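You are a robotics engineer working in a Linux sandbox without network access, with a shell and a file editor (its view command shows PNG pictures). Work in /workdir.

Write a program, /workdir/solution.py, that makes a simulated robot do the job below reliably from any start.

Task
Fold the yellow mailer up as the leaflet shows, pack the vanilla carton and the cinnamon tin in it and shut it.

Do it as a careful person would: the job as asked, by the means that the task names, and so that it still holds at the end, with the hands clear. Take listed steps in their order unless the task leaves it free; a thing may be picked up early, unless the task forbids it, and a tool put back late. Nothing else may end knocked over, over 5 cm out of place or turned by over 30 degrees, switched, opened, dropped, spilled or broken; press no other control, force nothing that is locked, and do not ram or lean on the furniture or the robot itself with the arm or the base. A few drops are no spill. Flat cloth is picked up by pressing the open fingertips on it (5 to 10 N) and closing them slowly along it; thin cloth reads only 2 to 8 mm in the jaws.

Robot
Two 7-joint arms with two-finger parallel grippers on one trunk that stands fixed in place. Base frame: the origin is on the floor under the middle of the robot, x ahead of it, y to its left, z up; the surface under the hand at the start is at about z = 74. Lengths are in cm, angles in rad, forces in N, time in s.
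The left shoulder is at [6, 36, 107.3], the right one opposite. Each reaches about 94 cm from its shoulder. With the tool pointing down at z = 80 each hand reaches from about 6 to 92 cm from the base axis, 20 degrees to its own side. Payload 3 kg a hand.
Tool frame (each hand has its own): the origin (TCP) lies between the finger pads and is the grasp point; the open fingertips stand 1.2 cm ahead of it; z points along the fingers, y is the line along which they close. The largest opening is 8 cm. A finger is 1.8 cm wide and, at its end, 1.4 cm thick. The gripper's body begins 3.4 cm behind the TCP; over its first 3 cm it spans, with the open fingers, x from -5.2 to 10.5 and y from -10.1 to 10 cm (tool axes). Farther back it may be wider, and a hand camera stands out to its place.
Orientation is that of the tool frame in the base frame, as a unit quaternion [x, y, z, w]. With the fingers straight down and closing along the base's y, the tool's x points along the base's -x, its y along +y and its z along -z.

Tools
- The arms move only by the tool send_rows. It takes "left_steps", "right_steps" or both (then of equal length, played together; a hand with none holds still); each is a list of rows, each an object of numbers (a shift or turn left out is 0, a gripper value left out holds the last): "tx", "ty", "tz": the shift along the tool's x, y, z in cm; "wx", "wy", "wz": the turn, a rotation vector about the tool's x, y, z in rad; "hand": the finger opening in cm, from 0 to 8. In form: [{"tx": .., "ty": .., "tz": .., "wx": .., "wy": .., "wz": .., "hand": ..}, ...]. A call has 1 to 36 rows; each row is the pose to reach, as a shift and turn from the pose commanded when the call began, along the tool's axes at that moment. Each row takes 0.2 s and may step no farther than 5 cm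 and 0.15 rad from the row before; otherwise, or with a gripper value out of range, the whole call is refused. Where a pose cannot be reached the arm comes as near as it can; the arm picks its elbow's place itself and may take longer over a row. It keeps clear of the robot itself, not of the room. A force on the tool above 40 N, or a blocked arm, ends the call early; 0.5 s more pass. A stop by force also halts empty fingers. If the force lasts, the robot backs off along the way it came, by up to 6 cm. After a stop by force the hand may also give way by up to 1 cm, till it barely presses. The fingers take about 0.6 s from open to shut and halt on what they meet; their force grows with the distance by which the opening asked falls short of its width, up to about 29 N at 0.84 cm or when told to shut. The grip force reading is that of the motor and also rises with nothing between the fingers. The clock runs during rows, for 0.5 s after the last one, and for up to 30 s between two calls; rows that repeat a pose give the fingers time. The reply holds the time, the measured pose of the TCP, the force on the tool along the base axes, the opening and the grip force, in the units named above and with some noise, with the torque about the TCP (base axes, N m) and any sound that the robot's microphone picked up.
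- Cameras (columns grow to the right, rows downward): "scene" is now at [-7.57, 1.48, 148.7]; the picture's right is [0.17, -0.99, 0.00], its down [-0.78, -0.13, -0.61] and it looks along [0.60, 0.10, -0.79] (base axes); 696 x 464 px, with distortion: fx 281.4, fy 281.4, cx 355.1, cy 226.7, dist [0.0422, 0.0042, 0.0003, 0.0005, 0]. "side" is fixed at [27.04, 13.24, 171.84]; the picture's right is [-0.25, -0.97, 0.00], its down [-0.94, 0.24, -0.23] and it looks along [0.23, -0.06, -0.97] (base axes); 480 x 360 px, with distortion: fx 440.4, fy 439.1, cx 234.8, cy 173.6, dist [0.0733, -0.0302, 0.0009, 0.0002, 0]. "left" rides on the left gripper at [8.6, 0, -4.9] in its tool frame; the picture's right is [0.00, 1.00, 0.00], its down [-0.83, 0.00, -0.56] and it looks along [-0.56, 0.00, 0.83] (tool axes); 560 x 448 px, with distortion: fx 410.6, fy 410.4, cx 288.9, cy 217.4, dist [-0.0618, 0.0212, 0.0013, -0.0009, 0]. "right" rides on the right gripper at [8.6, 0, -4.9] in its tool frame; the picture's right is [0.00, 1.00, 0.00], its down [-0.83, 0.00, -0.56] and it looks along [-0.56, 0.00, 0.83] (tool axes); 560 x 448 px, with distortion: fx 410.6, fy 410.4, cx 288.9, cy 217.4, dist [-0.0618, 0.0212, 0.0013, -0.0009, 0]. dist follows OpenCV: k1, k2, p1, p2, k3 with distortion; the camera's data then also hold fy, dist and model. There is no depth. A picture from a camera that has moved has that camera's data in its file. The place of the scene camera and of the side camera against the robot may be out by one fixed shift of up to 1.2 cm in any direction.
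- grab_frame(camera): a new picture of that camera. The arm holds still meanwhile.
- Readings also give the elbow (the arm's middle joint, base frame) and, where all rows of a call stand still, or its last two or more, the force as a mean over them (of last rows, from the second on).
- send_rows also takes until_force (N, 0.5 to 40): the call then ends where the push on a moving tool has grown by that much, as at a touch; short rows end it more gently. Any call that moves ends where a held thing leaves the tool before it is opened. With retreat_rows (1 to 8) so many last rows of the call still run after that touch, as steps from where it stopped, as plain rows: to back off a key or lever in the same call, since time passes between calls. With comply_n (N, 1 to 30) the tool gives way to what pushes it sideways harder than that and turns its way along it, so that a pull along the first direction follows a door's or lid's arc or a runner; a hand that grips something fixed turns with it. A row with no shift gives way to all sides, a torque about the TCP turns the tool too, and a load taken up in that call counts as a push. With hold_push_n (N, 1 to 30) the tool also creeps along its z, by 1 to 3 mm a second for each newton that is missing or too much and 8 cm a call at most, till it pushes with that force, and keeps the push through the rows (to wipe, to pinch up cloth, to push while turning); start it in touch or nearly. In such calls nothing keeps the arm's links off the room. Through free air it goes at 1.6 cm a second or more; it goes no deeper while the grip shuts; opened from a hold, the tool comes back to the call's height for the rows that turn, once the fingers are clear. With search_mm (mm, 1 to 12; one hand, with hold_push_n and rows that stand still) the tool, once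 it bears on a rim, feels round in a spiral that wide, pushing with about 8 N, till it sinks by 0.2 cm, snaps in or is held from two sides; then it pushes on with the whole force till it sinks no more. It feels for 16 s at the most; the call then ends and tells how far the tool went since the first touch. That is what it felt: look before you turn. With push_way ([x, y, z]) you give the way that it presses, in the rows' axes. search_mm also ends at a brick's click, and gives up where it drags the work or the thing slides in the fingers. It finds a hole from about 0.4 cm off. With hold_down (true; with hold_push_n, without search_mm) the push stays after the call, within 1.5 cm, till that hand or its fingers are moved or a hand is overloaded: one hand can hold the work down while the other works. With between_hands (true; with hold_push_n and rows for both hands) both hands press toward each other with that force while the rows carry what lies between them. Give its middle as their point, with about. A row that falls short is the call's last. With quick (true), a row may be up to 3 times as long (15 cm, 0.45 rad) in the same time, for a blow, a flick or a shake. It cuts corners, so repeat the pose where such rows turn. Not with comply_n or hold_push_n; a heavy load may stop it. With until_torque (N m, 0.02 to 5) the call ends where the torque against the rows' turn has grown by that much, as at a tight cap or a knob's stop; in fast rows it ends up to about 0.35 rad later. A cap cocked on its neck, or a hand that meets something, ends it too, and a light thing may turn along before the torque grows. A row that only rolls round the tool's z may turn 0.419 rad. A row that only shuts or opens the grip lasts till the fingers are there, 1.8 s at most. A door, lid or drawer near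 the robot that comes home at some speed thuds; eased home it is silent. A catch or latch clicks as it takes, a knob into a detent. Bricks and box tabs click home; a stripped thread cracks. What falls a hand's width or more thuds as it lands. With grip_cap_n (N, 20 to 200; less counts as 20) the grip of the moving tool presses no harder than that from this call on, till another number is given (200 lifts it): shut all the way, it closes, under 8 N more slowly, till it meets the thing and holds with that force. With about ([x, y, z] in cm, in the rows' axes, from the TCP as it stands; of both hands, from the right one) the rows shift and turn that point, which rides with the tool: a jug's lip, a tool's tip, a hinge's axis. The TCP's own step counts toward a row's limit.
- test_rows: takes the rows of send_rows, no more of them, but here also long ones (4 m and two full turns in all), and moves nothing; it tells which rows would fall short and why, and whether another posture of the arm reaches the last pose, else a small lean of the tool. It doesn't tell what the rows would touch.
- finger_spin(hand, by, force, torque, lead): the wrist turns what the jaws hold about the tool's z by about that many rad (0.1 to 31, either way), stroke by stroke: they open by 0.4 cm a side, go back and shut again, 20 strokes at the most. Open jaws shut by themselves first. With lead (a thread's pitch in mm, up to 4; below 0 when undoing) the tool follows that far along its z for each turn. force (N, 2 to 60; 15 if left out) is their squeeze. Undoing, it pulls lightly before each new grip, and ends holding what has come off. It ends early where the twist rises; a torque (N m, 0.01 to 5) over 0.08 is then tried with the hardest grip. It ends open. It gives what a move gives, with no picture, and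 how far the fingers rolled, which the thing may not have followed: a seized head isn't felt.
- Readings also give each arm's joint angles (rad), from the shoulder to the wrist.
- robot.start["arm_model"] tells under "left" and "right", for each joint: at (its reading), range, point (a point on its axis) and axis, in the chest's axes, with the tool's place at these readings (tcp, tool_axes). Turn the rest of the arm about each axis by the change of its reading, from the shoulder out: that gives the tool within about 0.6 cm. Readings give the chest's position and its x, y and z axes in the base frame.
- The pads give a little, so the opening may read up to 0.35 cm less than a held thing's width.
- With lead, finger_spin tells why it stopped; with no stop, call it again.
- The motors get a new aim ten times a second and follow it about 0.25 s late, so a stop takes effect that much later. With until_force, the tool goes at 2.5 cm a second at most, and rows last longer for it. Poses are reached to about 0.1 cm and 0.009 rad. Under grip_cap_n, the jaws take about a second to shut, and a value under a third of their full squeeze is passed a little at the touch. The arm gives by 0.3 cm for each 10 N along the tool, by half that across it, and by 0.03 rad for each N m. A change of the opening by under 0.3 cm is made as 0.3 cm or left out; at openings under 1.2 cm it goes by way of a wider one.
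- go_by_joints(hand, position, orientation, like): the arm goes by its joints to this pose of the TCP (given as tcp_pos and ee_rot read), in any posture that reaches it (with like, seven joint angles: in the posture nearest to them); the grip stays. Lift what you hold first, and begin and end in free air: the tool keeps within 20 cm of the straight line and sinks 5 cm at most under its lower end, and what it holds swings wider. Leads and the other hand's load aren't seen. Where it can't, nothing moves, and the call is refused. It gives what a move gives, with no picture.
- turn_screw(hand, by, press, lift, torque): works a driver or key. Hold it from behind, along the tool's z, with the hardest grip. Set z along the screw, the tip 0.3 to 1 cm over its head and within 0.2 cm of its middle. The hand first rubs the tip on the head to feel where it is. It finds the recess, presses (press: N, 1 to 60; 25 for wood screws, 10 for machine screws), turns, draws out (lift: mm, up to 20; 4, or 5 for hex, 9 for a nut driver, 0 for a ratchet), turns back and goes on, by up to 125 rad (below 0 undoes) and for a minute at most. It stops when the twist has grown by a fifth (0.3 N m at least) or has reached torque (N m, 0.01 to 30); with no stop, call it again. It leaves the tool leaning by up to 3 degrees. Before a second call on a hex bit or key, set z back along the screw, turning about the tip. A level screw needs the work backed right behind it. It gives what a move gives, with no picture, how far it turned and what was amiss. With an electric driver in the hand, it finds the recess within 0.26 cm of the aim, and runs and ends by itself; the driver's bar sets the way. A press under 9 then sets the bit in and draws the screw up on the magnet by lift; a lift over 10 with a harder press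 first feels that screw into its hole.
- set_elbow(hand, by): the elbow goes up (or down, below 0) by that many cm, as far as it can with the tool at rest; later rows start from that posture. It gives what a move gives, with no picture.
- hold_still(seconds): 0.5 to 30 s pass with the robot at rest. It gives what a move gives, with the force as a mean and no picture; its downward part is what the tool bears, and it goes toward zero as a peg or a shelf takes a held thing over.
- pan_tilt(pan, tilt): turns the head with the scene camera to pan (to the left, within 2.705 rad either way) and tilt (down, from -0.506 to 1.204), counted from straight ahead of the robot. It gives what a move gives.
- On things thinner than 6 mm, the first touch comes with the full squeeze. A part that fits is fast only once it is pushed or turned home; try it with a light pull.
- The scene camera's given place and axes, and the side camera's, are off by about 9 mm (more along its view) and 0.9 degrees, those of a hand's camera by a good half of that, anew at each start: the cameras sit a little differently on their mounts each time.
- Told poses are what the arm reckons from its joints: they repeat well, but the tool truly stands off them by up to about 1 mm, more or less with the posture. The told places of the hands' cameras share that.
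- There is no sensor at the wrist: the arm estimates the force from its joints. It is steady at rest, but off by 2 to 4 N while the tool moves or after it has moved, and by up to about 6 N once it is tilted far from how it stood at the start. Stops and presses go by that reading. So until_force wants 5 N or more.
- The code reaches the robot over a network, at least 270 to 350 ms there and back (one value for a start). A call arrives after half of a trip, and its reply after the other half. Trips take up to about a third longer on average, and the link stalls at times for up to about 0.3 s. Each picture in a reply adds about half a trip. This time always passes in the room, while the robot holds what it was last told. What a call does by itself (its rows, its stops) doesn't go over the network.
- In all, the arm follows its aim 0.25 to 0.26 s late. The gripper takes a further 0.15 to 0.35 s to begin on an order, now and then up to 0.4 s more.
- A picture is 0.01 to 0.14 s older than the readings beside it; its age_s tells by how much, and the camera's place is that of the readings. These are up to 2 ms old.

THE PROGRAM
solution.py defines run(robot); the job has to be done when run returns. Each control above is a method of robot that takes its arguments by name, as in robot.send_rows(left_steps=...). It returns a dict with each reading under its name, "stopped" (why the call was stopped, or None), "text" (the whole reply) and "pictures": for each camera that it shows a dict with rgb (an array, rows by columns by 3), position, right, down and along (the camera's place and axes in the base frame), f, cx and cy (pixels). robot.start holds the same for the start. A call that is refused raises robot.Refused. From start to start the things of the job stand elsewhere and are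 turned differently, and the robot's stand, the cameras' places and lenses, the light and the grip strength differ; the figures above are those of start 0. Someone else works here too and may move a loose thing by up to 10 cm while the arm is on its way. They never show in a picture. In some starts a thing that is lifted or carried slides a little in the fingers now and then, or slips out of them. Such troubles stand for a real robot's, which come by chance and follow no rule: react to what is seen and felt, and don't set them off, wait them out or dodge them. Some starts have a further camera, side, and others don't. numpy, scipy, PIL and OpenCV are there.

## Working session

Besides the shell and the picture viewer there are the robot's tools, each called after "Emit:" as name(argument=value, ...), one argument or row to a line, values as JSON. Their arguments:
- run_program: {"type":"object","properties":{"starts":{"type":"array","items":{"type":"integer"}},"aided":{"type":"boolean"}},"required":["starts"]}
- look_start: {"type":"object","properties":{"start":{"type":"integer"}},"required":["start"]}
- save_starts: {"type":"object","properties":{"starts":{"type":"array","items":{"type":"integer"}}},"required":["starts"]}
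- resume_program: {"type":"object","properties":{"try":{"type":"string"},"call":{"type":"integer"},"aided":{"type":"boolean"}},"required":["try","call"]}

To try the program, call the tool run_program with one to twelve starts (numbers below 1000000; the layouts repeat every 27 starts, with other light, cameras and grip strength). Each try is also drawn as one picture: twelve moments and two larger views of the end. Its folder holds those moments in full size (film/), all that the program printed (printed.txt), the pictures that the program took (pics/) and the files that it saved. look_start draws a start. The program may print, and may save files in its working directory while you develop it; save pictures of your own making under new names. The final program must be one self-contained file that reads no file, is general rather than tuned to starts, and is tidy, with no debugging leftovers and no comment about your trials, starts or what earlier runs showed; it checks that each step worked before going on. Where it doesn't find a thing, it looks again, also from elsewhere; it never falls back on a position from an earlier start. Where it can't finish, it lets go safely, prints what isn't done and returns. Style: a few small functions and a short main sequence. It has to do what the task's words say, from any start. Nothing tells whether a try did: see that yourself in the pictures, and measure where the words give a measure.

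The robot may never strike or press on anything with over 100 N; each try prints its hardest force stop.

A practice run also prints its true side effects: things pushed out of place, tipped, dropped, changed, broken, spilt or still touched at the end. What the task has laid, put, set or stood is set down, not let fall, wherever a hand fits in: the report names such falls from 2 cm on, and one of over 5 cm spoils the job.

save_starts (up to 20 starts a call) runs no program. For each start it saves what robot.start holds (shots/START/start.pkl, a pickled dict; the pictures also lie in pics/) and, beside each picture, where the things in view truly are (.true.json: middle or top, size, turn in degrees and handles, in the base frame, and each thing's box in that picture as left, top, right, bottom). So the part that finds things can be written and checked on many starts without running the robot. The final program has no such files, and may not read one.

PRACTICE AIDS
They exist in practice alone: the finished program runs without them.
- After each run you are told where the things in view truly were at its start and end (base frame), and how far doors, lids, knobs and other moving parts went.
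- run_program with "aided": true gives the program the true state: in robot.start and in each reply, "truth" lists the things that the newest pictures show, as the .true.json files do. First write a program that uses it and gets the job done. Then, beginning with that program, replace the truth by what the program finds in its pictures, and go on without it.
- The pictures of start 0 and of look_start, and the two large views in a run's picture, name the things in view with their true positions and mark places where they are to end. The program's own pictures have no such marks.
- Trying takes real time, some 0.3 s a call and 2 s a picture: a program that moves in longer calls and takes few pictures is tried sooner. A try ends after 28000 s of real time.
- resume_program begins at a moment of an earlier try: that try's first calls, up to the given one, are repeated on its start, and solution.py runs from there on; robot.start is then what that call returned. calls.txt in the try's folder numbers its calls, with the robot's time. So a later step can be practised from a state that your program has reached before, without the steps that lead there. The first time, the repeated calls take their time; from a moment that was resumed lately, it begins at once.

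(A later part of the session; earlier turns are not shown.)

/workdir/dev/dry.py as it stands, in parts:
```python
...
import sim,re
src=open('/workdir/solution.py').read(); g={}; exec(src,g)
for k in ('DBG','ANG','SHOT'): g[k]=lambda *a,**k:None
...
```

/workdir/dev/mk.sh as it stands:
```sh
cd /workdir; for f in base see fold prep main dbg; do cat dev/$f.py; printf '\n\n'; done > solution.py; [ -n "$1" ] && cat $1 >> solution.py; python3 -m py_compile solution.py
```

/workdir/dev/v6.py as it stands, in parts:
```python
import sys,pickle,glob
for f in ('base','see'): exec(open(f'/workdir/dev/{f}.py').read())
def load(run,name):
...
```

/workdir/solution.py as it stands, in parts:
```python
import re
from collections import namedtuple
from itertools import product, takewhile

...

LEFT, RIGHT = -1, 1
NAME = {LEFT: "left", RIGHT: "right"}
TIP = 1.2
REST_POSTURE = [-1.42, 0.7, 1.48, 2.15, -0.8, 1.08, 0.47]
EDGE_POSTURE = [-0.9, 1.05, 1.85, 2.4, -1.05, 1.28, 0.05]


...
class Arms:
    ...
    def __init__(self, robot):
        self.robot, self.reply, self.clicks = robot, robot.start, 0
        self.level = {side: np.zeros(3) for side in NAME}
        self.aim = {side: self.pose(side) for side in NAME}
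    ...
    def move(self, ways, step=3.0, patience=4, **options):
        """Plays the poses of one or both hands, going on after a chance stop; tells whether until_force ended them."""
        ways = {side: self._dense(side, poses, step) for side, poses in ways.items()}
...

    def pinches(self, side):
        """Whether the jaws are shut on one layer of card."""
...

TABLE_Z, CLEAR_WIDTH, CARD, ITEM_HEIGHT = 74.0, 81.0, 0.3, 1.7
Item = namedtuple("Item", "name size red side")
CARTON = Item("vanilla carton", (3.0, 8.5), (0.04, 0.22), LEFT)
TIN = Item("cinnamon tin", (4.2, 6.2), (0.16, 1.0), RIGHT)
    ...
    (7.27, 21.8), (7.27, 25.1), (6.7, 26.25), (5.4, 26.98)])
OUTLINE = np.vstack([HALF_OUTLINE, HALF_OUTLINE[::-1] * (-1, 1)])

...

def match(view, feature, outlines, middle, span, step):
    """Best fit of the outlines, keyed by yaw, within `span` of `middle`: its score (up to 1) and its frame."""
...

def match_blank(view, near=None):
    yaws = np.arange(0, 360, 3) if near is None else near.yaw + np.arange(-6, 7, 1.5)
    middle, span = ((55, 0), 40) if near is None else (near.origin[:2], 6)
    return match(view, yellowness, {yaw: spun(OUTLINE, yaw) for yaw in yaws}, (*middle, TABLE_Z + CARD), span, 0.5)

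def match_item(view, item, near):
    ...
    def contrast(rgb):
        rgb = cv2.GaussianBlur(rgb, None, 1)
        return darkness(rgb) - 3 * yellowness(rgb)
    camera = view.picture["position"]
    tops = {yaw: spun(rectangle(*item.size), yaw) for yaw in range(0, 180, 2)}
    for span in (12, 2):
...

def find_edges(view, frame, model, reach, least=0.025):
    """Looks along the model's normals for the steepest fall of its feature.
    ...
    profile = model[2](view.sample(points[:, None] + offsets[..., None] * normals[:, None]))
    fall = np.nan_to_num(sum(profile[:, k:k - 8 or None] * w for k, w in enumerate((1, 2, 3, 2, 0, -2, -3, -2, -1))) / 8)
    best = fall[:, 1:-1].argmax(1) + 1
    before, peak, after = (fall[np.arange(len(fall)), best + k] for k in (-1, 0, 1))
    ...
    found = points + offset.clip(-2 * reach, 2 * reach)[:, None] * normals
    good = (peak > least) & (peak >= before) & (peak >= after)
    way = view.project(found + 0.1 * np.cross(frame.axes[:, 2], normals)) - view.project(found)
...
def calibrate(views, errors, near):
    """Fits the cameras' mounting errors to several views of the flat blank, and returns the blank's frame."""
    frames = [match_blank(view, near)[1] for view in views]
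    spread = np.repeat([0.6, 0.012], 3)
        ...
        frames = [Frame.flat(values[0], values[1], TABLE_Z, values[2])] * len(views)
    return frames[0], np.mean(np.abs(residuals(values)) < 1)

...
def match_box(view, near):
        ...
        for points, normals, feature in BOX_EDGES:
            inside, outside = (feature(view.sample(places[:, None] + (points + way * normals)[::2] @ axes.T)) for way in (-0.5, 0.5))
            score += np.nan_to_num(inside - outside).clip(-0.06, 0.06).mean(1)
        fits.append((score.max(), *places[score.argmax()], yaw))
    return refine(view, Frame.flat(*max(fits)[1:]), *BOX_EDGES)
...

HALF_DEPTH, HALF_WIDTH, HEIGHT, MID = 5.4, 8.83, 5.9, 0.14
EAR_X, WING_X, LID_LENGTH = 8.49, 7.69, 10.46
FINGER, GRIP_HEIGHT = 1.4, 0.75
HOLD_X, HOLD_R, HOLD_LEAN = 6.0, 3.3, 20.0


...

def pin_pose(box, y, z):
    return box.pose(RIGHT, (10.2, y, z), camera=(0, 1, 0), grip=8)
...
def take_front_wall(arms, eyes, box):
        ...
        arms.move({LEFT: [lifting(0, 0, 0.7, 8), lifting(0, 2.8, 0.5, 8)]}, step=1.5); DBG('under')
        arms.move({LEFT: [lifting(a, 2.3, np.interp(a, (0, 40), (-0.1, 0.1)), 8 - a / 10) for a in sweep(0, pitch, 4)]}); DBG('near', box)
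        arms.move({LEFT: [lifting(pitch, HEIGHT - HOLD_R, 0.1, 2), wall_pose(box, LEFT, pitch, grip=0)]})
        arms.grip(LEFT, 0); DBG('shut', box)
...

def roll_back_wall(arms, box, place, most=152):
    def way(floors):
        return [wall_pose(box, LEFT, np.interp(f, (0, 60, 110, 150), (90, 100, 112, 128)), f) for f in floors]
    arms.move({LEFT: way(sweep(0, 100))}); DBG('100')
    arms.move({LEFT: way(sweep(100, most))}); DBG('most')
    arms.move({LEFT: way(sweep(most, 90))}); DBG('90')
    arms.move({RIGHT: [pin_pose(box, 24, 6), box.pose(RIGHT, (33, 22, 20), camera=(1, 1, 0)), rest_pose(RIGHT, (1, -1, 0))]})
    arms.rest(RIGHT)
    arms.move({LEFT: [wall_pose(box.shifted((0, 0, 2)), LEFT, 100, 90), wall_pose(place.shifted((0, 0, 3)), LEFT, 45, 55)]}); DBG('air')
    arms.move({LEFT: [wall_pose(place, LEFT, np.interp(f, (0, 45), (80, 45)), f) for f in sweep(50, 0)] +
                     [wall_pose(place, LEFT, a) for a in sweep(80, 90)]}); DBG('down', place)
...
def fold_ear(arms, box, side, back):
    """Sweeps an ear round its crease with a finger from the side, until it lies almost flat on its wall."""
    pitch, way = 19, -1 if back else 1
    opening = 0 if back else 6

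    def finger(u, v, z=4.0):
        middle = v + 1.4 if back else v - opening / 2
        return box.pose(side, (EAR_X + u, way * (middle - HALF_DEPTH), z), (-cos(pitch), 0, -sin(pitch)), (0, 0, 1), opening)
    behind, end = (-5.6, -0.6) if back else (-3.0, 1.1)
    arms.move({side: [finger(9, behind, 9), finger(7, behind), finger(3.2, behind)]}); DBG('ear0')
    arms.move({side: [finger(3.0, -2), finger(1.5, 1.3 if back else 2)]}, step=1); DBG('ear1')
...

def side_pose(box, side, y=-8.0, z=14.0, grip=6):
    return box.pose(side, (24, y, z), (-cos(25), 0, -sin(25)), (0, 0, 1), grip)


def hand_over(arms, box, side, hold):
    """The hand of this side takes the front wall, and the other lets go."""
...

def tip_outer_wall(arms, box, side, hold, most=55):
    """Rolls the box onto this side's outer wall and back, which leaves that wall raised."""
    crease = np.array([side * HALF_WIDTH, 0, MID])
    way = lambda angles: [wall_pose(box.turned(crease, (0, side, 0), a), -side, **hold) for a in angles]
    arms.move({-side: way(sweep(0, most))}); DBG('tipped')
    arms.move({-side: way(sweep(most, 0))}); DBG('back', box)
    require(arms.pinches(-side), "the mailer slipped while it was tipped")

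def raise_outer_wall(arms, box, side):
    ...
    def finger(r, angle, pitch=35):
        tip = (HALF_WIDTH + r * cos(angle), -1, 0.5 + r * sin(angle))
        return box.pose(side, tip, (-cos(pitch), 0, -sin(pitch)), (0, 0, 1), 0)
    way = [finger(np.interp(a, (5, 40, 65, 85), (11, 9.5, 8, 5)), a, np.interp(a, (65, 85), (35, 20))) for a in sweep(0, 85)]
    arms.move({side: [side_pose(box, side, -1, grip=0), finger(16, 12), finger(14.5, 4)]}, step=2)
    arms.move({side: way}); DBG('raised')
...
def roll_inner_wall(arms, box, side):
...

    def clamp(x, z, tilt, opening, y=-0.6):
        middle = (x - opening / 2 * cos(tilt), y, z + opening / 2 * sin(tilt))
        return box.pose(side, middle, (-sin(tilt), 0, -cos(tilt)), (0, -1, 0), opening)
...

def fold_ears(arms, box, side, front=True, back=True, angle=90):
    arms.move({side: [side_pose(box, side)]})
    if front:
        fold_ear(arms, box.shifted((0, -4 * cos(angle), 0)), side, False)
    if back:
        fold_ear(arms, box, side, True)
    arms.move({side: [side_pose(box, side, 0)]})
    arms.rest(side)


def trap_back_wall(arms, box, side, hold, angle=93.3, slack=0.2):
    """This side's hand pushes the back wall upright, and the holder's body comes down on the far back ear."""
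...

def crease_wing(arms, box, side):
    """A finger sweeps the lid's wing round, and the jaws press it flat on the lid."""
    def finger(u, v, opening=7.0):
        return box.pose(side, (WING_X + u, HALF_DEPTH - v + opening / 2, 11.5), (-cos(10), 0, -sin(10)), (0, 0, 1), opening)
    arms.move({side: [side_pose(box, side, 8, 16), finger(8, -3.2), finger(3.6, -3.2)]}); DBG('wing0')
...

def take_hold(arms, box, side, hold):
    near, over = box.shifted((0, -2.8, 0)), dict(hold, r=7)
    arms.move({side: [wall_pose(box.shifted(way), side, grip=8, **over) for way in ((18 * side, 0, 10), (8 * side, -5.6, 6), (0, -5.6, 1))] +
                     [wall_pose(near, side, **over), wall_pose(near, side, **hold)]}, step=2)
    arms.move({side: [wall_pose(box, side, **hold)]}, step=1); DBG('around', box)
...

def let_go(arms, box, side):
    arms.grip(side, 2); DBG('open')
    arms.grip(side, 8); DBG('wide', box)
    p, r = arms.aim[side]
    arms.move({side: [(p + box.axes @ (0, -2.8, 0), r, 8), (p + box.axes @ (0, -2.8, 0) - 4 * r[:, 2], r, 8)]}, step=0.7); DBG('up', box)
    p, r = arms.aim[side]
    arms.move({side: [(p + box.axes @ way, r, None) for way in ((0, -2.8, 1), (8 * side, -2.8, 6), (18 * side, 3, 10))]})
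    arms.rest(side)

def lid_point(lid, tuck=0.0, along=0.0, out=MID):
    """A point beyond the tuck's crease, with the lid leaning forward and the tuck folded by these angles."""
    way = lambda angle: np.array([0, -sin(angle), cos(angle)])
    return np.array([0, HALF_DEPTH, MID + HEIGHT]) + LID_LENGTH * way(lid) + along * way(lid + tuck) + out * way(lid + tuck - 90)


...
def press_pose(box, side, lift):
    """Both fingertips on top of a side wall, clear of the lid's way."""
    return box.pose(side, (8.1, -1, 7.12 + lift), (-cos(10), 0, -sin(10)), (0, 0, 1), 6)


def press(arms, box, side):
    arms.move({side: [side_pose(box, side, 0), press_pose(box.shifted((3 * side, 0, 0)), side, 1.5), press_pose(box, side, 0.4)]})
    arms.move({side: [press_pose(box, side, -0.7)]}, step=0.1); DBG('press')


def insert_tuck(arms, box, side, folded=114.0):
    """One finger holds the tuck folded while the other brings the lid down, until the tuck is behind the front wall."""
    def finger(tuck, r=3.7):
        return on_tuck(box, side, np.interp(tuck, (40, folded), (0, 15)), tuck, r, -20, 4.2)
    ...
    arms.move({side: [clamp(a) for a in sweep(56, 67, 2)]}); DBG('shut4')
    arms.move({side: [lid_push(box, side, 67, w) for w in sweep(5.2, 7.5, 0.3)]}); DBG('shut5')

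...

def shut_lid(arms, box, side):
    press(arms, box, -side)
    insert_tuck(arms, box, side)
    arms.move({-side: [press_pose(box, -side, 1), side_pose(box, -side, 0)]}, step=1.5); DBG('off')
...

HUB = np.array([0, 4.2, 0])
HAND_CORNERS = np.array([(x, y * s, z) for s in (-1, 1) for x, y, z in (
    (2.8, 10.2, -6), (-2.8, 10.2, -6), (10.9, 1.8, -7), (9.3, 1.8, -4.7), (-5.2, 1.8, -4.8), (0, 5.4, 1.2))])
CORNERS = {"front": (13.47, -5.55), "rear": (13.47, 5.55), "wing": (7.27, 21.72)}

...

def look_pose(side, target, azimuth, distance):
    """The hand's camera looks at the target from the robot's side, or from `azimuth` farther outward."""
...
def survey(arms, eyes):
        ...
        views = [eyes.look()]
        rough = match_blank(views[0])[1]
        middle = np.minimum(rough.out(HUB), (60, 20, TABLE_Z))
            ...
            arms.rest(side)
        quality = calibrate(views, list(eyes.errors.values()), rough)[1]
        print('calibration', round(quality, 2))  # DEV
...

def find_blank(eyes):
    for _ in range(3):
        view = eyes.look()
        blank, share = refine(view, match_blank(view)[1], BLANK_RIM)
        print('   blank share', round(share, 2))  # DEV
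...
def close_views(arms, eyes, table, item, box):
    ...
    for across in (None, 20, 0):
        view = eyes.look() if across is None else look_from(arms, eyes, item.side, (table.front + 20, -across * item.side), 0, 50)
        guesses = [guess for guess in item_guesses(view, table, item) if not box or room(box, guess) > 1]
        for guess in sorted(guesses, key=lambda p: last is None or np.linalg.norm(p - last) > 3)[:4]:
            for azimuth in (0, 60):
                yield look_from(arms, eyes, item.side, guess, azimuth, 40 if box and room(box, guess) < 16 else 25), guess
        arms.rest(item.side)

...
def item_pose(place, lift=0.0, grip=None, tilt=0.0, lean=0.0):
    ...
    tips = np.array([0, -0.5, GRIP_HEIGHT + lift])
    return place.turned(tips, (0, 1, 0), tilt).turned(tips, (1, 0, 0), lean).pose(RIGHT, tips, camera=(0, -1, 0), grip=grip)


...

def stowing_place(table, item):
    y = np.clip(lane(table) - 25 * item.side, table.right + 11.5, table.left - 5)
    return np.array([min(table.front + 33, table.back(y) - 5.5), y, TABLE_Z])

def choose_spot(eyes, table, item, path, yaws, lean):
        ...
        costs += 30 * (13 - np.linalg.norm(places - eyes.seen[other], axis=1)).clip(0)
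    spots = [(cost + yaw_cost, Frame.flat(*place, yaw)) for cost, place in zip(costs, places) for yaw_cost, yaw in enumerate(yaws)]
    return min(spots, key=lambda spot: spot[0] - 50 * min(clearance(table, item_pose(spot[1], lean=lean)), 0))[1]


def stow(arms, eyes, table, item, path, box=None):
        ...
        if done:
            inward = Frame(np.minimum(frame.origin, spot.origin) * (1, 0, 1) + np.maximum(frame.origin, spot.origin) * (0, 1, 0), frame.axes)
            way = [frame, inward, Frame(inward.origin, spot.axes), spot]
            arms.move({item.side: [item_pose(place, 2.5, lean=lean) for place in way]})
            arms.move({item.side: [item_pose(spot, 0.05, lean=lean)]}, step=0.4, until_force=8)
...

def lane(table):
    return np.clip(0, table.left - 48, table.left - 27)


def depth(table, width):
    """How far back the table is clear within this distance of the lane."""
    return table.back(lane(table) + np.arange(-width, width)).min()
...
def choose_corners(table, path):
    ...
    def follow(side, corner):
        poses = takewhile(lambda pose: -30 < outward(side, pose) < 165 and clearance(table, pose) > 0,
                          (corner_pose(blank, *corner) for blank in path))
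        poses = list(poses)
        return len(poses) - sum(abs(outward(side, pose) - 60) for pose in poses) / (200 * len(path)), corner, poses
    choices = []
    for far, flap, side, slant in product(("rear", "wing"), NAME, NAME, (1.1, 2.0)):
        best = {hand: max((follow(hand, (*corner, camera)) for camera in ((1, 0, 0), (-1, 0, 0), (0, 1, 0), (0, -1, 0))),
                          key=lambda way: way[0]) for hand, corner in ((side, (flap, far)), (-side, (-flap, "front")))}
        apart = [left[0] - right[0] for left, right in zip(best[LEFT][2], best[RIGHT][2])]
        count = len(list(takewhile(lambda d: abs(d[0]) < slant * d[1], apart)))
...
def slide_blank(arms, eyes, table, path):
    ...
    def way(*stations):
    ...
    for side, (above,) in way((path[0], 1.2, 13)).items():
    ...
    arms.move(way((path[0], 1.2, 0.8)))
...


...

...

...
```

```bash
cd /workdir; cat dev/ed.py; cp -r dev dev_075
cat > /tmp/e.py <<'E'
exec(open('/workdir/dev/ed.py').read())
# ---------- base
sub(B,'import re\nfrom collections import namedtuple\n','''"""Folds the yellow mailer, packs the vanilla carton and the cinnamon tin, and shuts it.

Lengths are in cm and angles in degrees. The mailer's frame has its origin on the table under the middle of the
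mailer's floor, with x along the front wall and y toward the lid. "Blank" is the mailer while it lies flat.
A `side` (LEFT or RIGHT) names a hand as well as the sign of x in that frame.
"""
import re
from collections import namedtuple
from contextlib import suppress
''')
sub(B,'''LEFT, RIGHT = -1, 1
NAME = {LEFT: "left", RIGHT: "right"}
TIP = 1.2
REST_POSTURE = [-1.42, 0.7, 1.48, 2.15, -0.8, 1.08, 0.47]
EDGE_POSTURE = [-0.9, 1.05, 1.85, 2.4, -1.05, 1.28, 0.05]
''','''# ---------------------------------------------------------------- Geometry and arm moves

LEFT, RIGHT = -1, 1
NAME = {LEFT: "left", RIGHT: "right"}
TIP, FINGER = 1.2, 1.4  # the fingertips' lead over the TCP, and their thickness
REST_POSTURE = [-1.42, 0.7, 1.48, 2.15, -0.8, 1.08, 0.47]  # joint angles in rad, with the elbow out
EDGE_POSTURE = [-0.9, 1.05, 1.85, 2.4, -1.05, 1.28, 0.05]  # for work at the table's front edge
''')
sub(B,'''    def pinches(self, side):''','''    def resting(self, side):
        return np.linalg.norm(self.aim[side][0] - rest_pose(side)[0]) < 1

    def pinches(self, side):''')
sub(B,'''"""Plays the poses of one or both hands, going on after a chance stop; tells whether until_force ended them."""''',
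      '''"""Plays the poses of one or both hands, going on gently after a stop; tells if until_force ended them."""''')
sub(B,'''        self.level = {side: np.zeros(3) for side in NAME}''','''        self.level = {side: np.zeros(3) for side in NAME}  # each arm's own error, learnt by touch''')
# ---------- see
sub(S,'''TABLE_Z, CLEAR_WIDTH, CARD, ITEM_HEIGHT = 74.0, 81.0, 0.3, 1.7
Item = namedtuple("Item", "name size red side")
''','''# ---------------------------------------------------------------- Seeing

TABLE_Z, CLEAR_WIDTH = 74.0, 81.0  # the table's height, and the width of its clear part from its left end on
CARD, ITEM_HEIGHT = 0.3, 1.7
Item = namedtuple("Item", "name size red side")  # footprint, range of redness, and the hand that packs it
''')
sub(S,'OUTLINE = np.vstack([HALF_OUTLINE, HALF_OUTLINE[::-1] * (-1, 1)])','OUTLINE = np.vstack([HALF_OUTLINE, HALF_OUTLINE[::-1] * (-1, 1)])  # of the blank')
sub(S,'''    fall = np.nan_to_num(sum(profile[:, k:k - 8 or None] * w for k, w in enumerate((1, 2, 3, 2, 0, -2, -3, -2, -1))) / 8)
''','''    weights = np.array([1, 2, 3, 2, 0, -2, -3, -2, -1]) / 8
    fall = np.nan_to_num(sum(profile[:, k:k - 8 or None] * weight for k, weight in enumerate(weights)))
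''')
sub(S,'''            inside, outside = (feature(view.sample(places[:, None] + (points + way * normals)[::2] @ axes.T)) for way in (-0.5, 0.5))
''','''            inside, outside = (feature(view.sample(places[:, None] + (points + way * normals)[::2] @ axes.T))
                               for way in (-0.5, 0.5))
''')
sub(S,'def find_edges(view, frame, model, reach, least=0.025):','def find_edges(view, frame, model, reach):')
sub(S,'(peak > least)','(peak > 0.025)')
sub(S,'''and returns the blank's frame."""
    frames''','''and tells the share of edges that fit."""
    frames''')
sub(S,'return frames[0], np.mean(np.abs(residuals(values)) < 1)','return np.mean(np.abs(residuals(values)) < 1)')
sub(P,'list(eyes.errors.values()), rough)[1]','list(eyes.errors.values()), rough)')
sub(S,'def match_blank(view, near=None):\n','def match_blank(view, near=None):\n    """The blank\'s rough frame, sought on the whole table or else close to an earlier fit."""\n')
sub(S,'''    return match(view, yellowness, {yaw: spun(OUTLINE, yaw) for yaw in yaws}, (*middle, TABLE_Z + CARD), span, 0.5)''',
      '''    return match(view, yellowness, {yaw: spun(OUTLINE, yaw) for yaw in yaws}, (*middle, TABLE_Z + CARD), span, 0.5)[1]''')
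sub(S,'match_blank(view, near)[1]','match_blank(view, near)'); sub(P,'match_blank(views[0])[1]','match_blank(views[0])'); sub(P,'match_blank(view)[1]','match_blank(view)')
# move small helpers next to their kin
t=open(S).read()
def cut(t,name):
    import re
    m=re.search(r'def %s\(.*?\n\n\n'%name,t,re.S); return t[:m.start()]+t[m.end():],m.group(0)
bits=''
for n in ('redness','darkness','glow','shade'):
    t,b=cut(t,n); bits+=b
for n in ('rectangle','spun'):
    t,b=cut(t,n); bits+=b
t=t.replace('def match(view',bits+'def match(view'); open(S,'w').write(t)
# ---------- fold
sub(F,'''HALF_DEPTH, HALF_WIDTH, HEIGHT, MID = 5.4, 8.83, 5.9, 0.14
EAR_X, WING_X, LID_LENGTH = 8.49, 7.69, 10.46
FINGER, GRIP_HEIGHT = 1.4, 0.75
HOLD_X, HOLD_R, HOLD_LEAN = 6.0, 3.3, 20.0
''','''# ---------------------------------------------------------------- Folding

HALF_DEPTH, HALF_WIDTH, HEIGHT, LID_LENGTH = 5.4, 8.83, 5.9, 10.46  # the panels, from crease to crease
EAR_X, WING_X, MID = 8.49, 7.69, 0.14  # the creases of the ears and of the lid's wings; half the card's thickness
HOLD_X, HOLD_R = 6.0, 3.3  # the usual pinch on the front wall: along it, and from its crease
''')
sub(F,'''def roll_back_wall(arms, box, place, most=152):
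''','''def roll_back_wall(arms, box, place):
    """Rolls the floor over the pinned lid, which folds the back crease, and sets the mailer down at `place`."""
''')
sub(F,'sweep(100, most))}); DBG(\'most\')','sweep(100, 143))}); DBG(\'most\')'); sub(F,'sweep(most, 90)','sweep(143, 90)'); sub(M,'roll_back_wall(arms, blank, box, 143)','roll_back_wall(arms, blank, box)')
sub(F,'''    arms.move({RIGHT: [pin_pose(box, 24, 6), box.pose(RIGHT, (33, 22, 20), camera=(1, 1, 0)), rest_pose(RIGHT, (1, -1, 0))]})
''','''    arms.move({RIGHT: [pin_pose(box, 24, 6), box.pose(RIGHT, (33, 22, 20), camera=(1, 1, 0)),
                       rest_pose(RIGHT, (1, -1, 0))]})
''')
sub(F,'''    arms.move({LEFT: [wall_pose(box.shifted((0, 0, 2)), LEFT, 100, 90), wall_pose(place.shifted((0, 0, 3)), LEFT, 45, 55)]})''',
'''    arms.move({LEFT: [wall_pose(box.shifted((0, 0, 2)), LEFT, 100, 90),
                      wall_pose(place.shifted((0, 0, 3)), LEFT, 45, 55)]})''')
sub(F,'''        arms.move({LEFT: [lifting(a, 2.3, np.interp(a, (0, 40), (-0.1, 0.1)), 8 - a / 10) for a in sweep(0, pitch, 4)]})''',
'''        arms.move({LEFT: [lifting(a, 2.3, np.interp(a, (0, 40), (-0.1, 0.1)), 8 - a / 10)
                          for a in sweep(0, pitch, 4)]})''')
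sub(F,'''def pin_pose(box, y, z):''','''def flank_pose(box, side, tip, pitch, opening):
    """The fingers point at the box from its side, pitched down by this much, and close along its y."""
    return box.pose(side, tip, (-cos(pitch), 0, -sin(pitch)), (0, 0, 1), opening)


def side_pose(box, side, y=-8.0, z=14.0, grip=6):
    """Beside the box and clear of all its flaps."""
    return flank_pose(box, side, (24, y, z), 25, grip)


def pin_pose(box, y, z):''')
sub(F,'''def side_pose(box, side, y=-8.0, z=14.0, grip=6):
    return box.pose(side, (24, y, z), (-cos(25), 0, -sin(25)), (0, 0, 1), grip)


''','')
sub(F,'''    pitch, way = 19, -1 if back else 1
    opening = 0 if back else 6
''','''    way, opening, behind, end = (-1, 0, -5.6, -0.6) if back else (1, 6, -3.0, 1.1)
''')
sub(F,'''box.pose(side, (EAR_X + u, way * (middle - HALF_DEPTH), z), (-cos(pitch), 0, -sin(pitch)), (0, 0, 1), opening)
    behind, end = (-5.6, -0.6) if back else (-3.0, 1.1)
''','''flank_pose(box, side, (EAR_X + u, way * (middle - HALF_DEPTH), z), 19, opening)
''')
sub(F,'''def tip_outer_wall(arms, box, side, hold, most=55):''','''def tip_outer_wall(arms, box, side, hold):''')
sub(F,'''    way = lambda angles: [wall_pose(box.turned(crease, (0, side, 0), a), -side, **hold) for a in angles]
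    arms.move({-side: way(sweep(0, most))}); DBG('tipped')
    arms.move({-side: way(sweep(most, 0))}); DBG('back', box)
''','''    for angles in (sweep(0, 55, 2.5), sweep(55, 0, 2.5)):
        arms.move({-side: [wall_pose(box.turned(crease, (0, side, 0), a), -side, **hold) for a in angles]})
    DBG('back', box)  # DEV
''')
sub(F,'''        tip = (HALF_WIDTH + r * cos(angle), -1, 0.5 + r * sin(angle))
        return box.pose(side, tip, (-cos(pitch), 0, -sin(pitch)), (0, 0, 1), 0)
    way = [finger(np.interp(a, (5, 40, 65, 85), (11, 9.5, 8, 5)), a, np.interp(a, (65, 85), (35, 20))) for a in sweep(0, 85)]
''','''        return flank_pose(box, side, (HALF_WIDTH + r * cos(angle), -1, 0.5 + r * sin(angle)), pitch, 0)
    way = [finger(np.interp(a, (5, 40, 65, 85), (11, 9.5, 8, 5)), a, np.interp(a, (65, 85), (35, 20)))
           for a in sweep(0, 85)]
''')
sub(F,'def clamp(x, z, tilt, opening, y=-0.6):\n        middle = (x - opening / 2 * cos(tilt), y, z','def clamp(x, z, tilt, opening):\n        middle = (x - opening / 2 * cos(tilt), -0.6, z')
sub(F,'''def fold_ears(arms, box, side, front=True, back=True, angle=90):
    arms.move({side: [side_pose(box, side)]})
    if front:
        fold_ear(arms, box.shifted((0, -4 * cos(angle), 0)), side, False)
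    if back:
        fold_ear(arms, box, side, True)
    arms.move({side: [side_pose(box, side, 0)]})
    arms.rest(side)


''','')
sub(F,'''def hand_over(''','''def fold_ears(arms, box, side, *ears):
    arms.move({side: [side_pose(box, side)]})
    for ear in ears:
        fold_ear(arms, box, side, back=ear == "back")
    arms.move({side: [side_pose(box, side, 0)]})
    arms.rest(side)


def hand_over(''')
sub(M,'fold_ears(arms, box, RIGHT);','fold_ears(arms, box, RIGHT, "front", "back");'); sub(M,'LEFT, front=False)','LEFT, "back")'); sub(M,'LEFT, back=False)','LEFT, "front")')
a=open(F).read(); i=a.index('def trap_back_wall'); j=a.index('def crease_wing')
open(F,'w').write(a[:i]+'''def trap_back_wall(arms, box, side, hold):
    """This side's hand pushes the back wall upright, and the holder's body comes down on the far back ear."""
    def finger(x, y, z=4.7):
        return flank_pose(box, side, (x, y + 4 + FINGER, z), 19, 8)

    def holder(angle):
        return wall_pose(box.shifted((0, 0, np.interp(angle, (90, 93.3), (0, -0.4)))), -side, **dict(hold, angle=angle))
    arms.move({side: [side_pose(box, side, 8, grip=8), finger(18, 10, 9), finger(12, 10), finger(7.3, 10)]}); DBG('behind')
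    arms.move({side: [finger(7.3, HALF_DEPTH + MID + 0.2)]}, step=0.7); DBG('pushed')
    arms.move({-side: [holder(a) for a in sweep(hold["angle"], 93.3, 1)]}); DBG('trapped')
    arms.move({side: [finger(7.3, 8), finger(14, 8), finger(20, 8, 10), side_pose(box, side, 0, 16)]}); DBG('left')


'''+a[j:])
sub(F,'box.pose(side, (WING_X + u, HALF_DEPTH - v + opening / 2, 11.5), (-cos(10), 0, -sin(10)), (0, 0, 1), opening)','flank_pose(box, side, (WING_X + u, HALF_DEPTH - v + opening / 2, 11.5), 10, opening)')
sub(F,'box.pose(side, (8.1, -1, 7.12 + lift), (-cos(10), 0, -sin(10)), (0, 0, 1), 6)','flank_pose(box, side, (8.1, -1, 7.12 + lift), 10, 6)')
sub(F,'''def take_hold(arms, box, side, hold):
''','''def take_hold(arms, box, side, hold):
    """The open jaws come down astride the front wall, clear of the lid and of what is packed, and pinch it."""
''')
sub(F,'''    arms.move({side: [wall_pose(box.shifted(way), side, grip=8, **over) for way in ((18 * side, 0, 10), (8 * side, -5.6, 6), (0, -5.6, 1))] +
''','''    way_in = (18 * side, 0, 10), (8 * side, -5.6, 6), (0, -5.6, 1)
    arms.move({side: [wall_pose(box.shifted(shift), side, grip=8, **over) for shift in way_in] +
''')
sub(F,'''def let_go(arms, box, side):
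''','''def let_go(arms, box, side):
    """Opens the pinch and draws the hand out toward the robot."""
''')
sub(F,'''    arms.move({side: [(p + box.axes @ (0, -2.8, 0), r, 8), (p + box.axes @ (0, -2.8, 0) - 4 * r[:, 2], r, 8)]}, step=0.7); DBG('up', box)
    p, r = arms.aim[side]
    arms.move({side: [(p + box.axes @ way, r, None) for way in ((0, -2.8, 1), (8 * side, -2.8, 6), (18 * side, 3, 10))]})
''','''    arms.move({side: [(p + box.axes @ (0, -2.8, 0) - back * r[:, 2], r, 8) for back in (0, 4)]}, step=0.7); DBG('up', box)
    p, r = arms.aim[side]
    way_out = (0, -2.8, 1), (8 * side, -2.8, 6), (18 * side, 3, 10)
    arms.move({side: [(p + box.axes @ shift, r, None) for shift in way_out]})
''')
sub(F,'''    way = lambda angle: np.array([0, -sin(angle), cos(angle)])
    return np.array([0, HALF_DEPTH, MID + HEIGHT]) + LID_LENGTH * way(lid) + along * way(lid + tuck) + out * way(lid + tuck - 90)
''','''    legs = (LID_LENGTH, lid), (along, lid + tuck), (out, lid + tuck - 90)
    return (0, HALF_DEPTH, MID + HEIGHT) + sum(length * np.array([0, -sin(a), cos(a)]) for length, a in legs)
''')
sub(F,'''def press(arms, box, side):
    arms.move({side: [side_pose(box, side, 0), press_pose(box.shifted((3 * side, 0, 0)), side, 1.5), press_pose(box, side, 0.4)]})
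''','''def hold_down(arms, box, side):
    arms.move({side: [side_pose(box, side, 0), press_pose(box.shifted((3 * side, 0, 0)), side, 1.5),
                      press_pose(box, side, 0.4)]})
''')
sub(F,'''def insert_tuck(arms, box, side, folded=114.0):
    """One finger holds the tuck folded while the other brings the lid down, until the tuck is behind the front wall."""
''','''def insert_tuck(arms, box, side):
    """One finger keeps the tuck folded while the other brings the lid down, until the tuck is behind the front wall."""
    folded = 114

''')
t=open(F).read(); t,b=cut(t,'lid_push')
b=b.replace('):\n','):\n    """The back fingertip lies on the middle of the lid, with the front one clear of the box."""\n',1)
t=t.replace('def insert_tuck',b+'def insert_tuck'); open(F,'w').write(t)
sub(F,'''def shut_lid(arms, box, side):
    press(arms''','''def shut_lid(arms, box, side):
    """Starts the tuck behind the front wall while the other hand holds the box down, then pushes the lid home."""
    hold_down(arms''')
# ---------- prep
sub(P,'''HUB = np.array([0, 4.2, 0])
HAND_CORNERS = np.array([(x, y * s, z) for s in (-1, 1) for x, y, z in (
''','''# ---------------------------------------------------------------- Finding things and making room

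GRIP_HEIGHT = 0.75  # of the fingertips over an item's foot
HUB = np.array([0, 4.2, 0])  # the blank takes least room when it is turned about this point
HAND_CORNERS = np.array([(x, y * s, z) for s in (-1, 1) for x, y, z in (  # of the gripper's body, in the tool frame
''')
sub(P,'"wing": (7.27, 21.72)}','"wing": (7.27, 21.72)}  # hollows in the blank\'s outline')
sub(P,'''def find_blank(eyes):
    for _ in range(3):
        view = eyes.look()
''','''def views_of(arms, eyes, place):
    """The head's view, and for as long as more are wanted, views of this place from the hands that are free."""
    yield eyes.look()
    for side in filter(arms.resting, NAME):
        view = look_from(arms, eyes, side, place, 0, 48)
        arms.rest(side)
        yield view
    yield eyes.look()


def find_blank(arms, eyes, table):
    for view in views_of(arms, eyes, (table.front + 16, lane(table))):
''')
sub(P,"blank = find_blank(eyes);","blank = find_blank(arms, eyes, table);")
sub(P,'''        view = eyes.look() if across is None else look_from(arms, eyes, item.side, (table.front + 20, -across * item.side), 0, 50)
''','''        if across is None:
            view = eyes.look()
        else:
            view = look_from(arms, eyes, item.side, (table.front + 20, -across * item.side), 0, 50)
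''')
sub(P,'''            for azimuth in (0, 60):
                yield look_from(arms, eyes, item.side, guess, azimuth, 40 if box and room(box, guess) < 16 else 25), guess
''','''            distance = 40 if box and room(box, guess) < 16 else 25
            for azimuth in (0, 60):
                yield look_from(arms, eyes, item.side, guess, azimuth, distance), guess
''')
sub(P,'''    return place.turned(tips, (0, 1, 0), tilt).turned(tips, (1, 0, 0), lean).pose(RIGHT, tips, camera=(0, -1, 0), grip=grip)
''','''    place = place.turned(tips, (0, 1, 0), tilt).turned(tips, (1, 0, 0), lean)
    return place.pose(RIGHT, tips, camera=(0, -1, 0), grip=grip)
''')
sub(P,'''    spots = [(cost + yaw_cost, Frame.flat(*place, yaw)) for cost, place in zip(costs, places) for yaw_cost, yaw in enumerate(yaws)]
''','''    spots = [(cost + yaw_cost, Frame.flat(*place, yaw))
             for cost, place in zip(costs, places) for yaw_cost, yaw in enumerate(yaws)]
''')
sub(P,'''            inward = Frame(np.minimum(frame.origin, spot.origin) * (1, 0, 1) + np.maximum(frame.origin, spot.origin) * (0, 1, 0), frame.axes)
            way = [frame, inward, Frame(inward.origin, spot.axes), spot]
''','''            inward = min(frame.origin[0], spot.origin[0]), max(frame.origin[1], spot.origin[1]), TABLE_Z
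            way = [frame, Frame(inward, frame.axes), Frame(inward, spot.axes), spot]
''')
sub(P,'''def lane(table):
    return np.clip(0, table.left - 48, table.left - 27)


''','')
sub(P,'''def look_pose(''','''def lane(table):
    """The y at which the blank has room on both sides."""
    return np.clip(0, table.left - 48, table.left - 27)


def look_pose(''')
sub(P,'''        poses = takewhile(lambda pose: -30 < outward(side, pose) < 165 and clearance(table, pose) > 0,
                          (corner_pose(blank, *corner) for blank in path))
        poses = list(poses)
        return len(poses) - sum(abs(outward(side, pose) - 60) for pose in poses) / (200 * len(path)), corner, poses
    choices = []
''','''        poses = list(takewhile(lambda pose: -30 < outward(side, pose) < 165 and clearance(table, pose) > 0,
                               (corner_pose(blank, *corner) for blank in path)))
        return len(poses) - sum(abs(outward(side, pose) - 60) for pose in poses) / (200 * len(path)), corner, poses
    cameras, choices = ((1, 0, 0), (-1, 0, 0), (0, 1, 0), (0, -1, 0)), []
''')
sub(P,'''        best = {hand: max((follow(hand, (*corner, camera)) for camera in ((1, 0, 0), (-1, 0, 0), (0, 1, 0), (0, -1, 0))),
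                          key=lambda way: way[0]) for hand, corner in ((side, (flap, far)), (-side, (-flap, "front")))}
''','''        best = {hand: max((follow(hand, (*corner, camera)) for camera in cameras), key=lambda way: way[0])
                for hand, corner in ((side, (flap, far)), (-side, (-flap, "front")))}
''')
sub(P,'''        return {side: [corner_pose(blank, *corner, *how) for blank, *how in stations] for side, corner in corners.items()}
''','''        return {side: [corner_pose(blank, *corner, *how) for blank, *how in stations]
                for side, corner in corners.items()}
''')
sub(P,'''    arms.move({side: [(p + (0, 0, 11), r, None), (rest_pose(side)[0], r, None)] for side, (p, r) in arms.aim.items()}, step=4.5)
''','''    arms.move({side: [(p + (0, 0, 11), r, None), (rest_pose(side)[0], r, None)]
               for side, (p, r) in arms.aim.items()}, step=4.5)
''')
sub(P,'def stowing_place(table, item):\n','def stowing_place(table, item):\n    """Where the item is out of the way while the mailer is folded."""\n')
# ---------- main
sub(M,'''FORWARD = 0.9


def find_box(eyes, near):
    for _ in range(3):
        view = eyes.look()
''','''# ---------------------------------------------------------------- Packing

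FORWARD = 0.9  # items are gripped this far in front of their middle, so that the hand passes the lid's wing


def find_box(arms, eyes, near):
    for view in views_of(arms, eyes, near.origin):
''')
t=open(M).read().replace('find_box(eyes,','find_box(arms, eyes,'); open(M,'w').write(t)
sub(M,'def work_place(table, room=0):\n    """A place for the box at which the table is clear for this far to its right."""\n    y = max(-2, table.right + room)',
 '# ---------------------------------------------------------------- The job\n\ndef work_place(table, space):\n    """A place for the box at which the table is clear for this far to its right."""\n    y = max(-2, table.right + space)')
a=open(M).read(); i=a.index('def fold_tray'); j=a.index('def shut(')
open(M,'w').write(a[:i]+'''def fold_long_walls(arms, eyes, table, place):
    """Raises the front and back walls; the left hand ends holding the mailer by its front wall at `place`."""
    for _ in range(3):
        blank = bring_to_edge(arms, eyes, table)
        if take_front_wall(arms, eyes, blank):
            return roll_back_wall(arms, blank, place)
    raise GiveUp("the front wall could not be lifted")


def fold_right_side(arms, place, middle):
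    """Folds the right ears in and locks the right wall over them; the left back ear is needed to hold the back wall."""
    fold_ears(arms, place, RIGHT, "front", "back"); DBG('ears', place)
    carry(arms, LEFT, {}, middle)
    tip_outer_wall(arms, middle, RIGHT, {})
    hold = dict(lean=20)
    hand_over(arms, middle, RIGHT, hold)
    arms.move({RIGHT: [wall_pose(middle, RIGHT, a, **hold) for a in sweep(90, 60)]})
    fold_ears(arms, middle, LEFT, "back")
    arms.move({RIGHT: [wall_pose(middle, RIGHT, a, **hold) for a in sweep(60, 85)]}); DBG('ear', middle)
    hold = dict(angle=85, x=7.4, r=1.4, lean=8)
    hand_over(arms, middle, LEFT, hold)
    carry(arms, LEFT, hold, place)
    trap_back_wall(arms, place, RIGHT, hold)
    raise_outer_wall(arms, place, RIGHT)
    roll_inner_wall(arms, place, RIGHT)
    hold = dict(hold, angle=90)
    arms.move({LEFT: [wall_pose(place, LEFT, **hold)]}, step=0.2)
    carry(arms, LEFT, hold, middle)


def fold_left_side(arms, middle, place):
    """Folds the last ear in, locks the left wall, and leaves the open box standing at `place`."""
    hold = dict(lean=20, x=5.5)
    hand_over(arms, middle, RIGHT, hold)
    fold_ears(arms, middle, LEFT, "front")
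    tip_outer_wall(arms, middle, LEFT, hold)
    raise_outer_wall(arms, middle, LEFT)
    roll_inner_wall(arms, middle, LEFT)
    carry(arms, RIGHT, hold, place)
    let_go(arms, place, RIGHT); DBG('tray', place); SHOT('tray', 'scene')


def fold(arms, eyes, table):
    """Folds the mailer into an open box, and returns where that stands."""
    middle, wide, place = (work_place(table, space) for space in (0, 43, 39))
    fold_long_walls(arms, eyes, table, wide)
    fold_right_side(arms, wide, middle)
    fold_left_side(arms, middle, place)
    return place


'''+a[j:])
sub(M,'fold_tray(arms','fold(arms')
sub(M,'''    require(looks_shut(eyes.look(), box), "the lid is not seen to be shut")''','''    require(any(looks_shut(view, find_box(arms, eyes, box)) for view in views_of(arms, eyes, box.origin)),
            "the lid is not seen to be shut")''') if 0 else None
sub(M,'''    """Opens both hands and lifts them off the work."""
    for side in NAME:
''','''    """Sets down whatever is held, opens both hands and lifts them off the work."""
    for side in NAME:
        if arms.read(side, "gripper_force") > 5 and arms.read(side, "gripper_width") > 0.15:
            arms.shift(side, (0, 0, TABLE_Z + GRIP_HEIGHT + TIP - arms.aim[side][0][2]), step=0.4, until_force=8)
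''')
sub(M,'''            arms.move({side: [(p - 6 * r[:, 2], r, None), (p - 6 * r[:, 2] + (0, 0, 12), r, None)]}, 1.0, until_force=15)
''','''            arms.move({side: [(p - 6 * r[:, 2] + (0, 0, up), r, None) for up in (0, 12)]}, step=1, until_force=15)
''')
sub(M,'''        stand_clear(arms)
''','''        with suppress(GiveUp, robot.Refused):
            stand_clear(arms)
''')
E
python3 /tmp/e.py
cat > dev/fin.py <<'E'
import re
out=[]
for f in 'base see fold prep main'.split():
    t=open(f'/workdir/dev/{f}.py').read().rstrip('\n')
    lines=[l for l in t.split('\n') if not l.endswith('# DEV')]
    out.append('\n'.join(re.sub(r"; (DBG|SHOT|SAVE)\(.*$",'',l) for l in lines))
t='\n\n\n'.join(out)+'\n'
assert not re.search(r'DBG|SHOT|SAVE|DEV|ARMS|truth|pickle|open\(',t)
open('/workdir/solution.py','w').write(t); compile(t,'s','exec')
for i,l in enumerate(t.split('\n')):
    if len(l)>120: print(i+1,len(l),l.strip()[:70])
for n in set(re.findall(r'\b[A-Za-z_]\w+\b',t)):
    if len(re.findall(r'\b'+n+r'\b',t))==1 and re.search(r'(def |class |^|, )'+n+r'\b(\(|:| =|,.* = )',t,re.M) and (n.isupper() or 'def '+n in t): print('unused',n)
print(t.count('\n'),'lines')
E
echo 'python3 /workdir/dev/fin.py' > dev/fin.sh; sh dev/fin.sh; python3 -m pyflakes solution.py 2>&1 | head; python3 -m pycodestyle --max-line-length=120 solution.py 2>&1 | head -5
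```

```text
def sub(f,a,b,n=1):
    s=open(f).read(); assert s.count(a)>=1,(f,a); open(f,'w').write(s.replace(a,b) if n==0 else s.replace(a,b,n))
def between(f,a,b,new):
    s=open(f).read(); i=s.index(a); j=s.index(b,i) if b else len(s); open(f,'w').write(s[:i]+new+s[j:])
B,S,F,P,M=('dev/%s.py'%n for n in ('base','see','fold','prep','main'))
unused run
1269 lines
python3.13: No module named pyflakes
python3.13: No module named pycodestyle
```

```bash
cd /workdir; grep -h ' end \| shut6 \| tray \| press ' runs/075_start108/log.txt runs/075_start114/log.txt | cut -c1-120; grep -h '   lid' runs/075*/log.txt; cat > /tmp/e.py <<'E'
exec(open('/workdir/dev/ed.py').read())
sub(M,'''    require(looks_shut(eyes.look(), box), "the lid is not seen to be shut")''','''    require(any(looks_shut(view, box) for view in views_of(arms, eyes, box.origin)), "the lid is not seen to be shut")''')
E
python3 /tmp/e.py; sh dev/fin.sh
cat > dev/eq.py <<'E'
import sys,os,types,pickle,numpy as np
os.chdir('/tmp')
def load(f):
    m=types.ModuleType('m'); exec(open(f).read(),m.__dict__); m.DBG=m.SHOT=m.SAVE=lambda *a:None; return m
def trace(m,new):
    log=[]
    class A(m.Arms):
        def __init__(s): s.level={k:np.zeros(3) for k in m.NAME}; s.aim={k:m.rest_pose(k)[:2] for k in m.NAME}; s.clicks=0; s.w=0.8
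        def read(s,side,what): return np.array(s.w)
        def pinches(s,side): return True
        def pose(s,side): return s.aim[side]
        def swing(s,side,pose,posture): s.aim[side]=pose[:2]; log.append(('swing',side,np.round(pose[0],3).tolist()))
        def _send(s,ways,o):
            s.clicks+=1
            log.append(({k:[(np.round(p,3).tolist(),np.round(r,4).tolist(),g if g is None else round(float(g),3)) for p,r,g in v] for k,v in ways.items()},o,sys._getframe(2).f_code.co_name))
            s.aim.update({k:v[-1][:2] for k,v in ways.items()})
    t=m.Table.__new__(m.Table); t.__dict__.update(pickle.load(open('/workdir/runs/075_start108/table.pkl','rb')))
    m.still_there=lambda *a:True; m.find_box=lambda *a:a[-1]; m.looks_shut=lambda *a:True
    m.bring_to_edge=lambda *a:m.Frame.flat(38,3,74,-89)
    a=A(); e=types.SimpleNamespace(look=lambda *a:None)
    p=(m.fold if new else m.fold_tray)(a,e,t); m.shut(a,e,p,p); return log
a=trace(load('/workdir/dev/good_075.py'),0); b=trace(load('/workdir/solution.py'),1)
print(len(a),len(b))
for i,(x,y) in enumerate(zip(a,b)):
    if x[:2]!=y[:2]: print(i,x[2],y[2])
E
python3 dev/eq.py
```

```text
570 tray err -0.15 -0.04 yaw 0.0  L 0,0,0 2.95 R 0,-2,0 7.96  [leaflet 77.4 -53.0 87.3 y-90 t0]
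772 press 47.2 9.2 74.1 y-85 t0 rwt=95 L 0,1,0 7.99 R -1,-2,18 6.05 
800 shut6 47.1 9.2 74.1 y-85 t0 l=91 rwt=94 tf=88 L 0,3,8 7.56 R -2,-2,1 6.05 
807 end 47.1 9.2 74.1 y-85 t0  L 0,0,2 7.52 R -1,-2,1 6.05 
614 tray err -0.25 0.01 yaw -0.2  L 2,1,-2 3.04 R -1,0,0 8.0 
823 press 46.0 -0.4 74.1 y-89 t0 rwt=92 L 0,2,0 8.0 R -1,0,19 5.97 
851 shut6 45.8 -0.5 74.1 y-88 t0 bw=91.2 l=91 rwt=94 tf=88 L -1,3,6 7.57 R 0,-1,0 5.97 
859 end 45.8 -0.5 74.1 y-88 t0  L 0,0,0 7.53 R 0,0,0 5.97 
   lid [1. 1.] [ 0.  -0.2  0. ] 0.8571327
   lid [1. 1.] [ 0.  -0.3  0. ] 0.80930406
   lid [1. 1.] [ 0.  -0.3  0. ] 0.957383
   lid [1. 1.] [ 0.  -0.3  0. ] 0.72127104
   lid [1. 1.] [ 0.1 -0.3  0. ] 0.9312751
   lid [1. 1.] [-0.  -0.3  0. ] 0.9176923
   lid [1. 1.] [ 0.  -0.1  0. ] 0.85349655
   lid [1. 1.] [-0.  -0.5  0. ] 0.892074
   lid [1. 1.] [-0.  -0.2  0. ] 0.93414694
   lid [1. 1.] [ 0.  -0.2  0. ] 0.6640863
   lid [1. 1.] [ 0.1 -0.3  0. ] 0.9006357
   lid [1. 1.] [ 0.  -0.2  0. ] 0.92168635
unused run
1269 lines
173 173
34 tip_outer_wall tip_outer_wall
35 tip_outer_wall tip_outer_wall
95 tip_outer_wall tip_outer_wall
96 tip_outer_wall tip_outer_wall
```

```bash
cd /workdir; cat > dev/x6.py <<'E'
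def run(robot):
    arms,eyes=BEGIN(robot); R='058_start86'; table=TABLE(R); box=work_place(table,39)
    arms.level=pickle.load(open(f'/workdir/runs/{R}/level.pkl','rb')); arms.aim={s:arms.pose(s) for s in NAME}
    eyes.errors=pickle.load(open(f'/workdir/runs/{R}/errors.pkl','rb'))
    arms.aim[RIGHT]=wall_pose(box,RIGHT,x=5.5,lean=20)[:2]
    let_go(arms,box,RIGHT); arms.rest(LEFT)
    def test():
        for view in views_of(arms,eyes,box.origin):
            b,share=match_box(view,box.shifted((3,-2,0))); print('view',round(share,2),b.origin.round(2),round(b.yaw,1),looks_shut(view,box)); DBG('v',b)
    test()
    shut(arms,eyes,box,box)
    test()
    frame=take_up(arms,eyes,table,box,TIN); print([arms.resting(s) for s in NAME],arms.read(RIGHT,'gripper_force'))
    arms.shift(RIGHT,(0,0,7)); DBG('lifted'); stand_clear(arms); DBG('clear')
E
sh dev/mk.sh dev/x6.py
```

```text
(no output)
```

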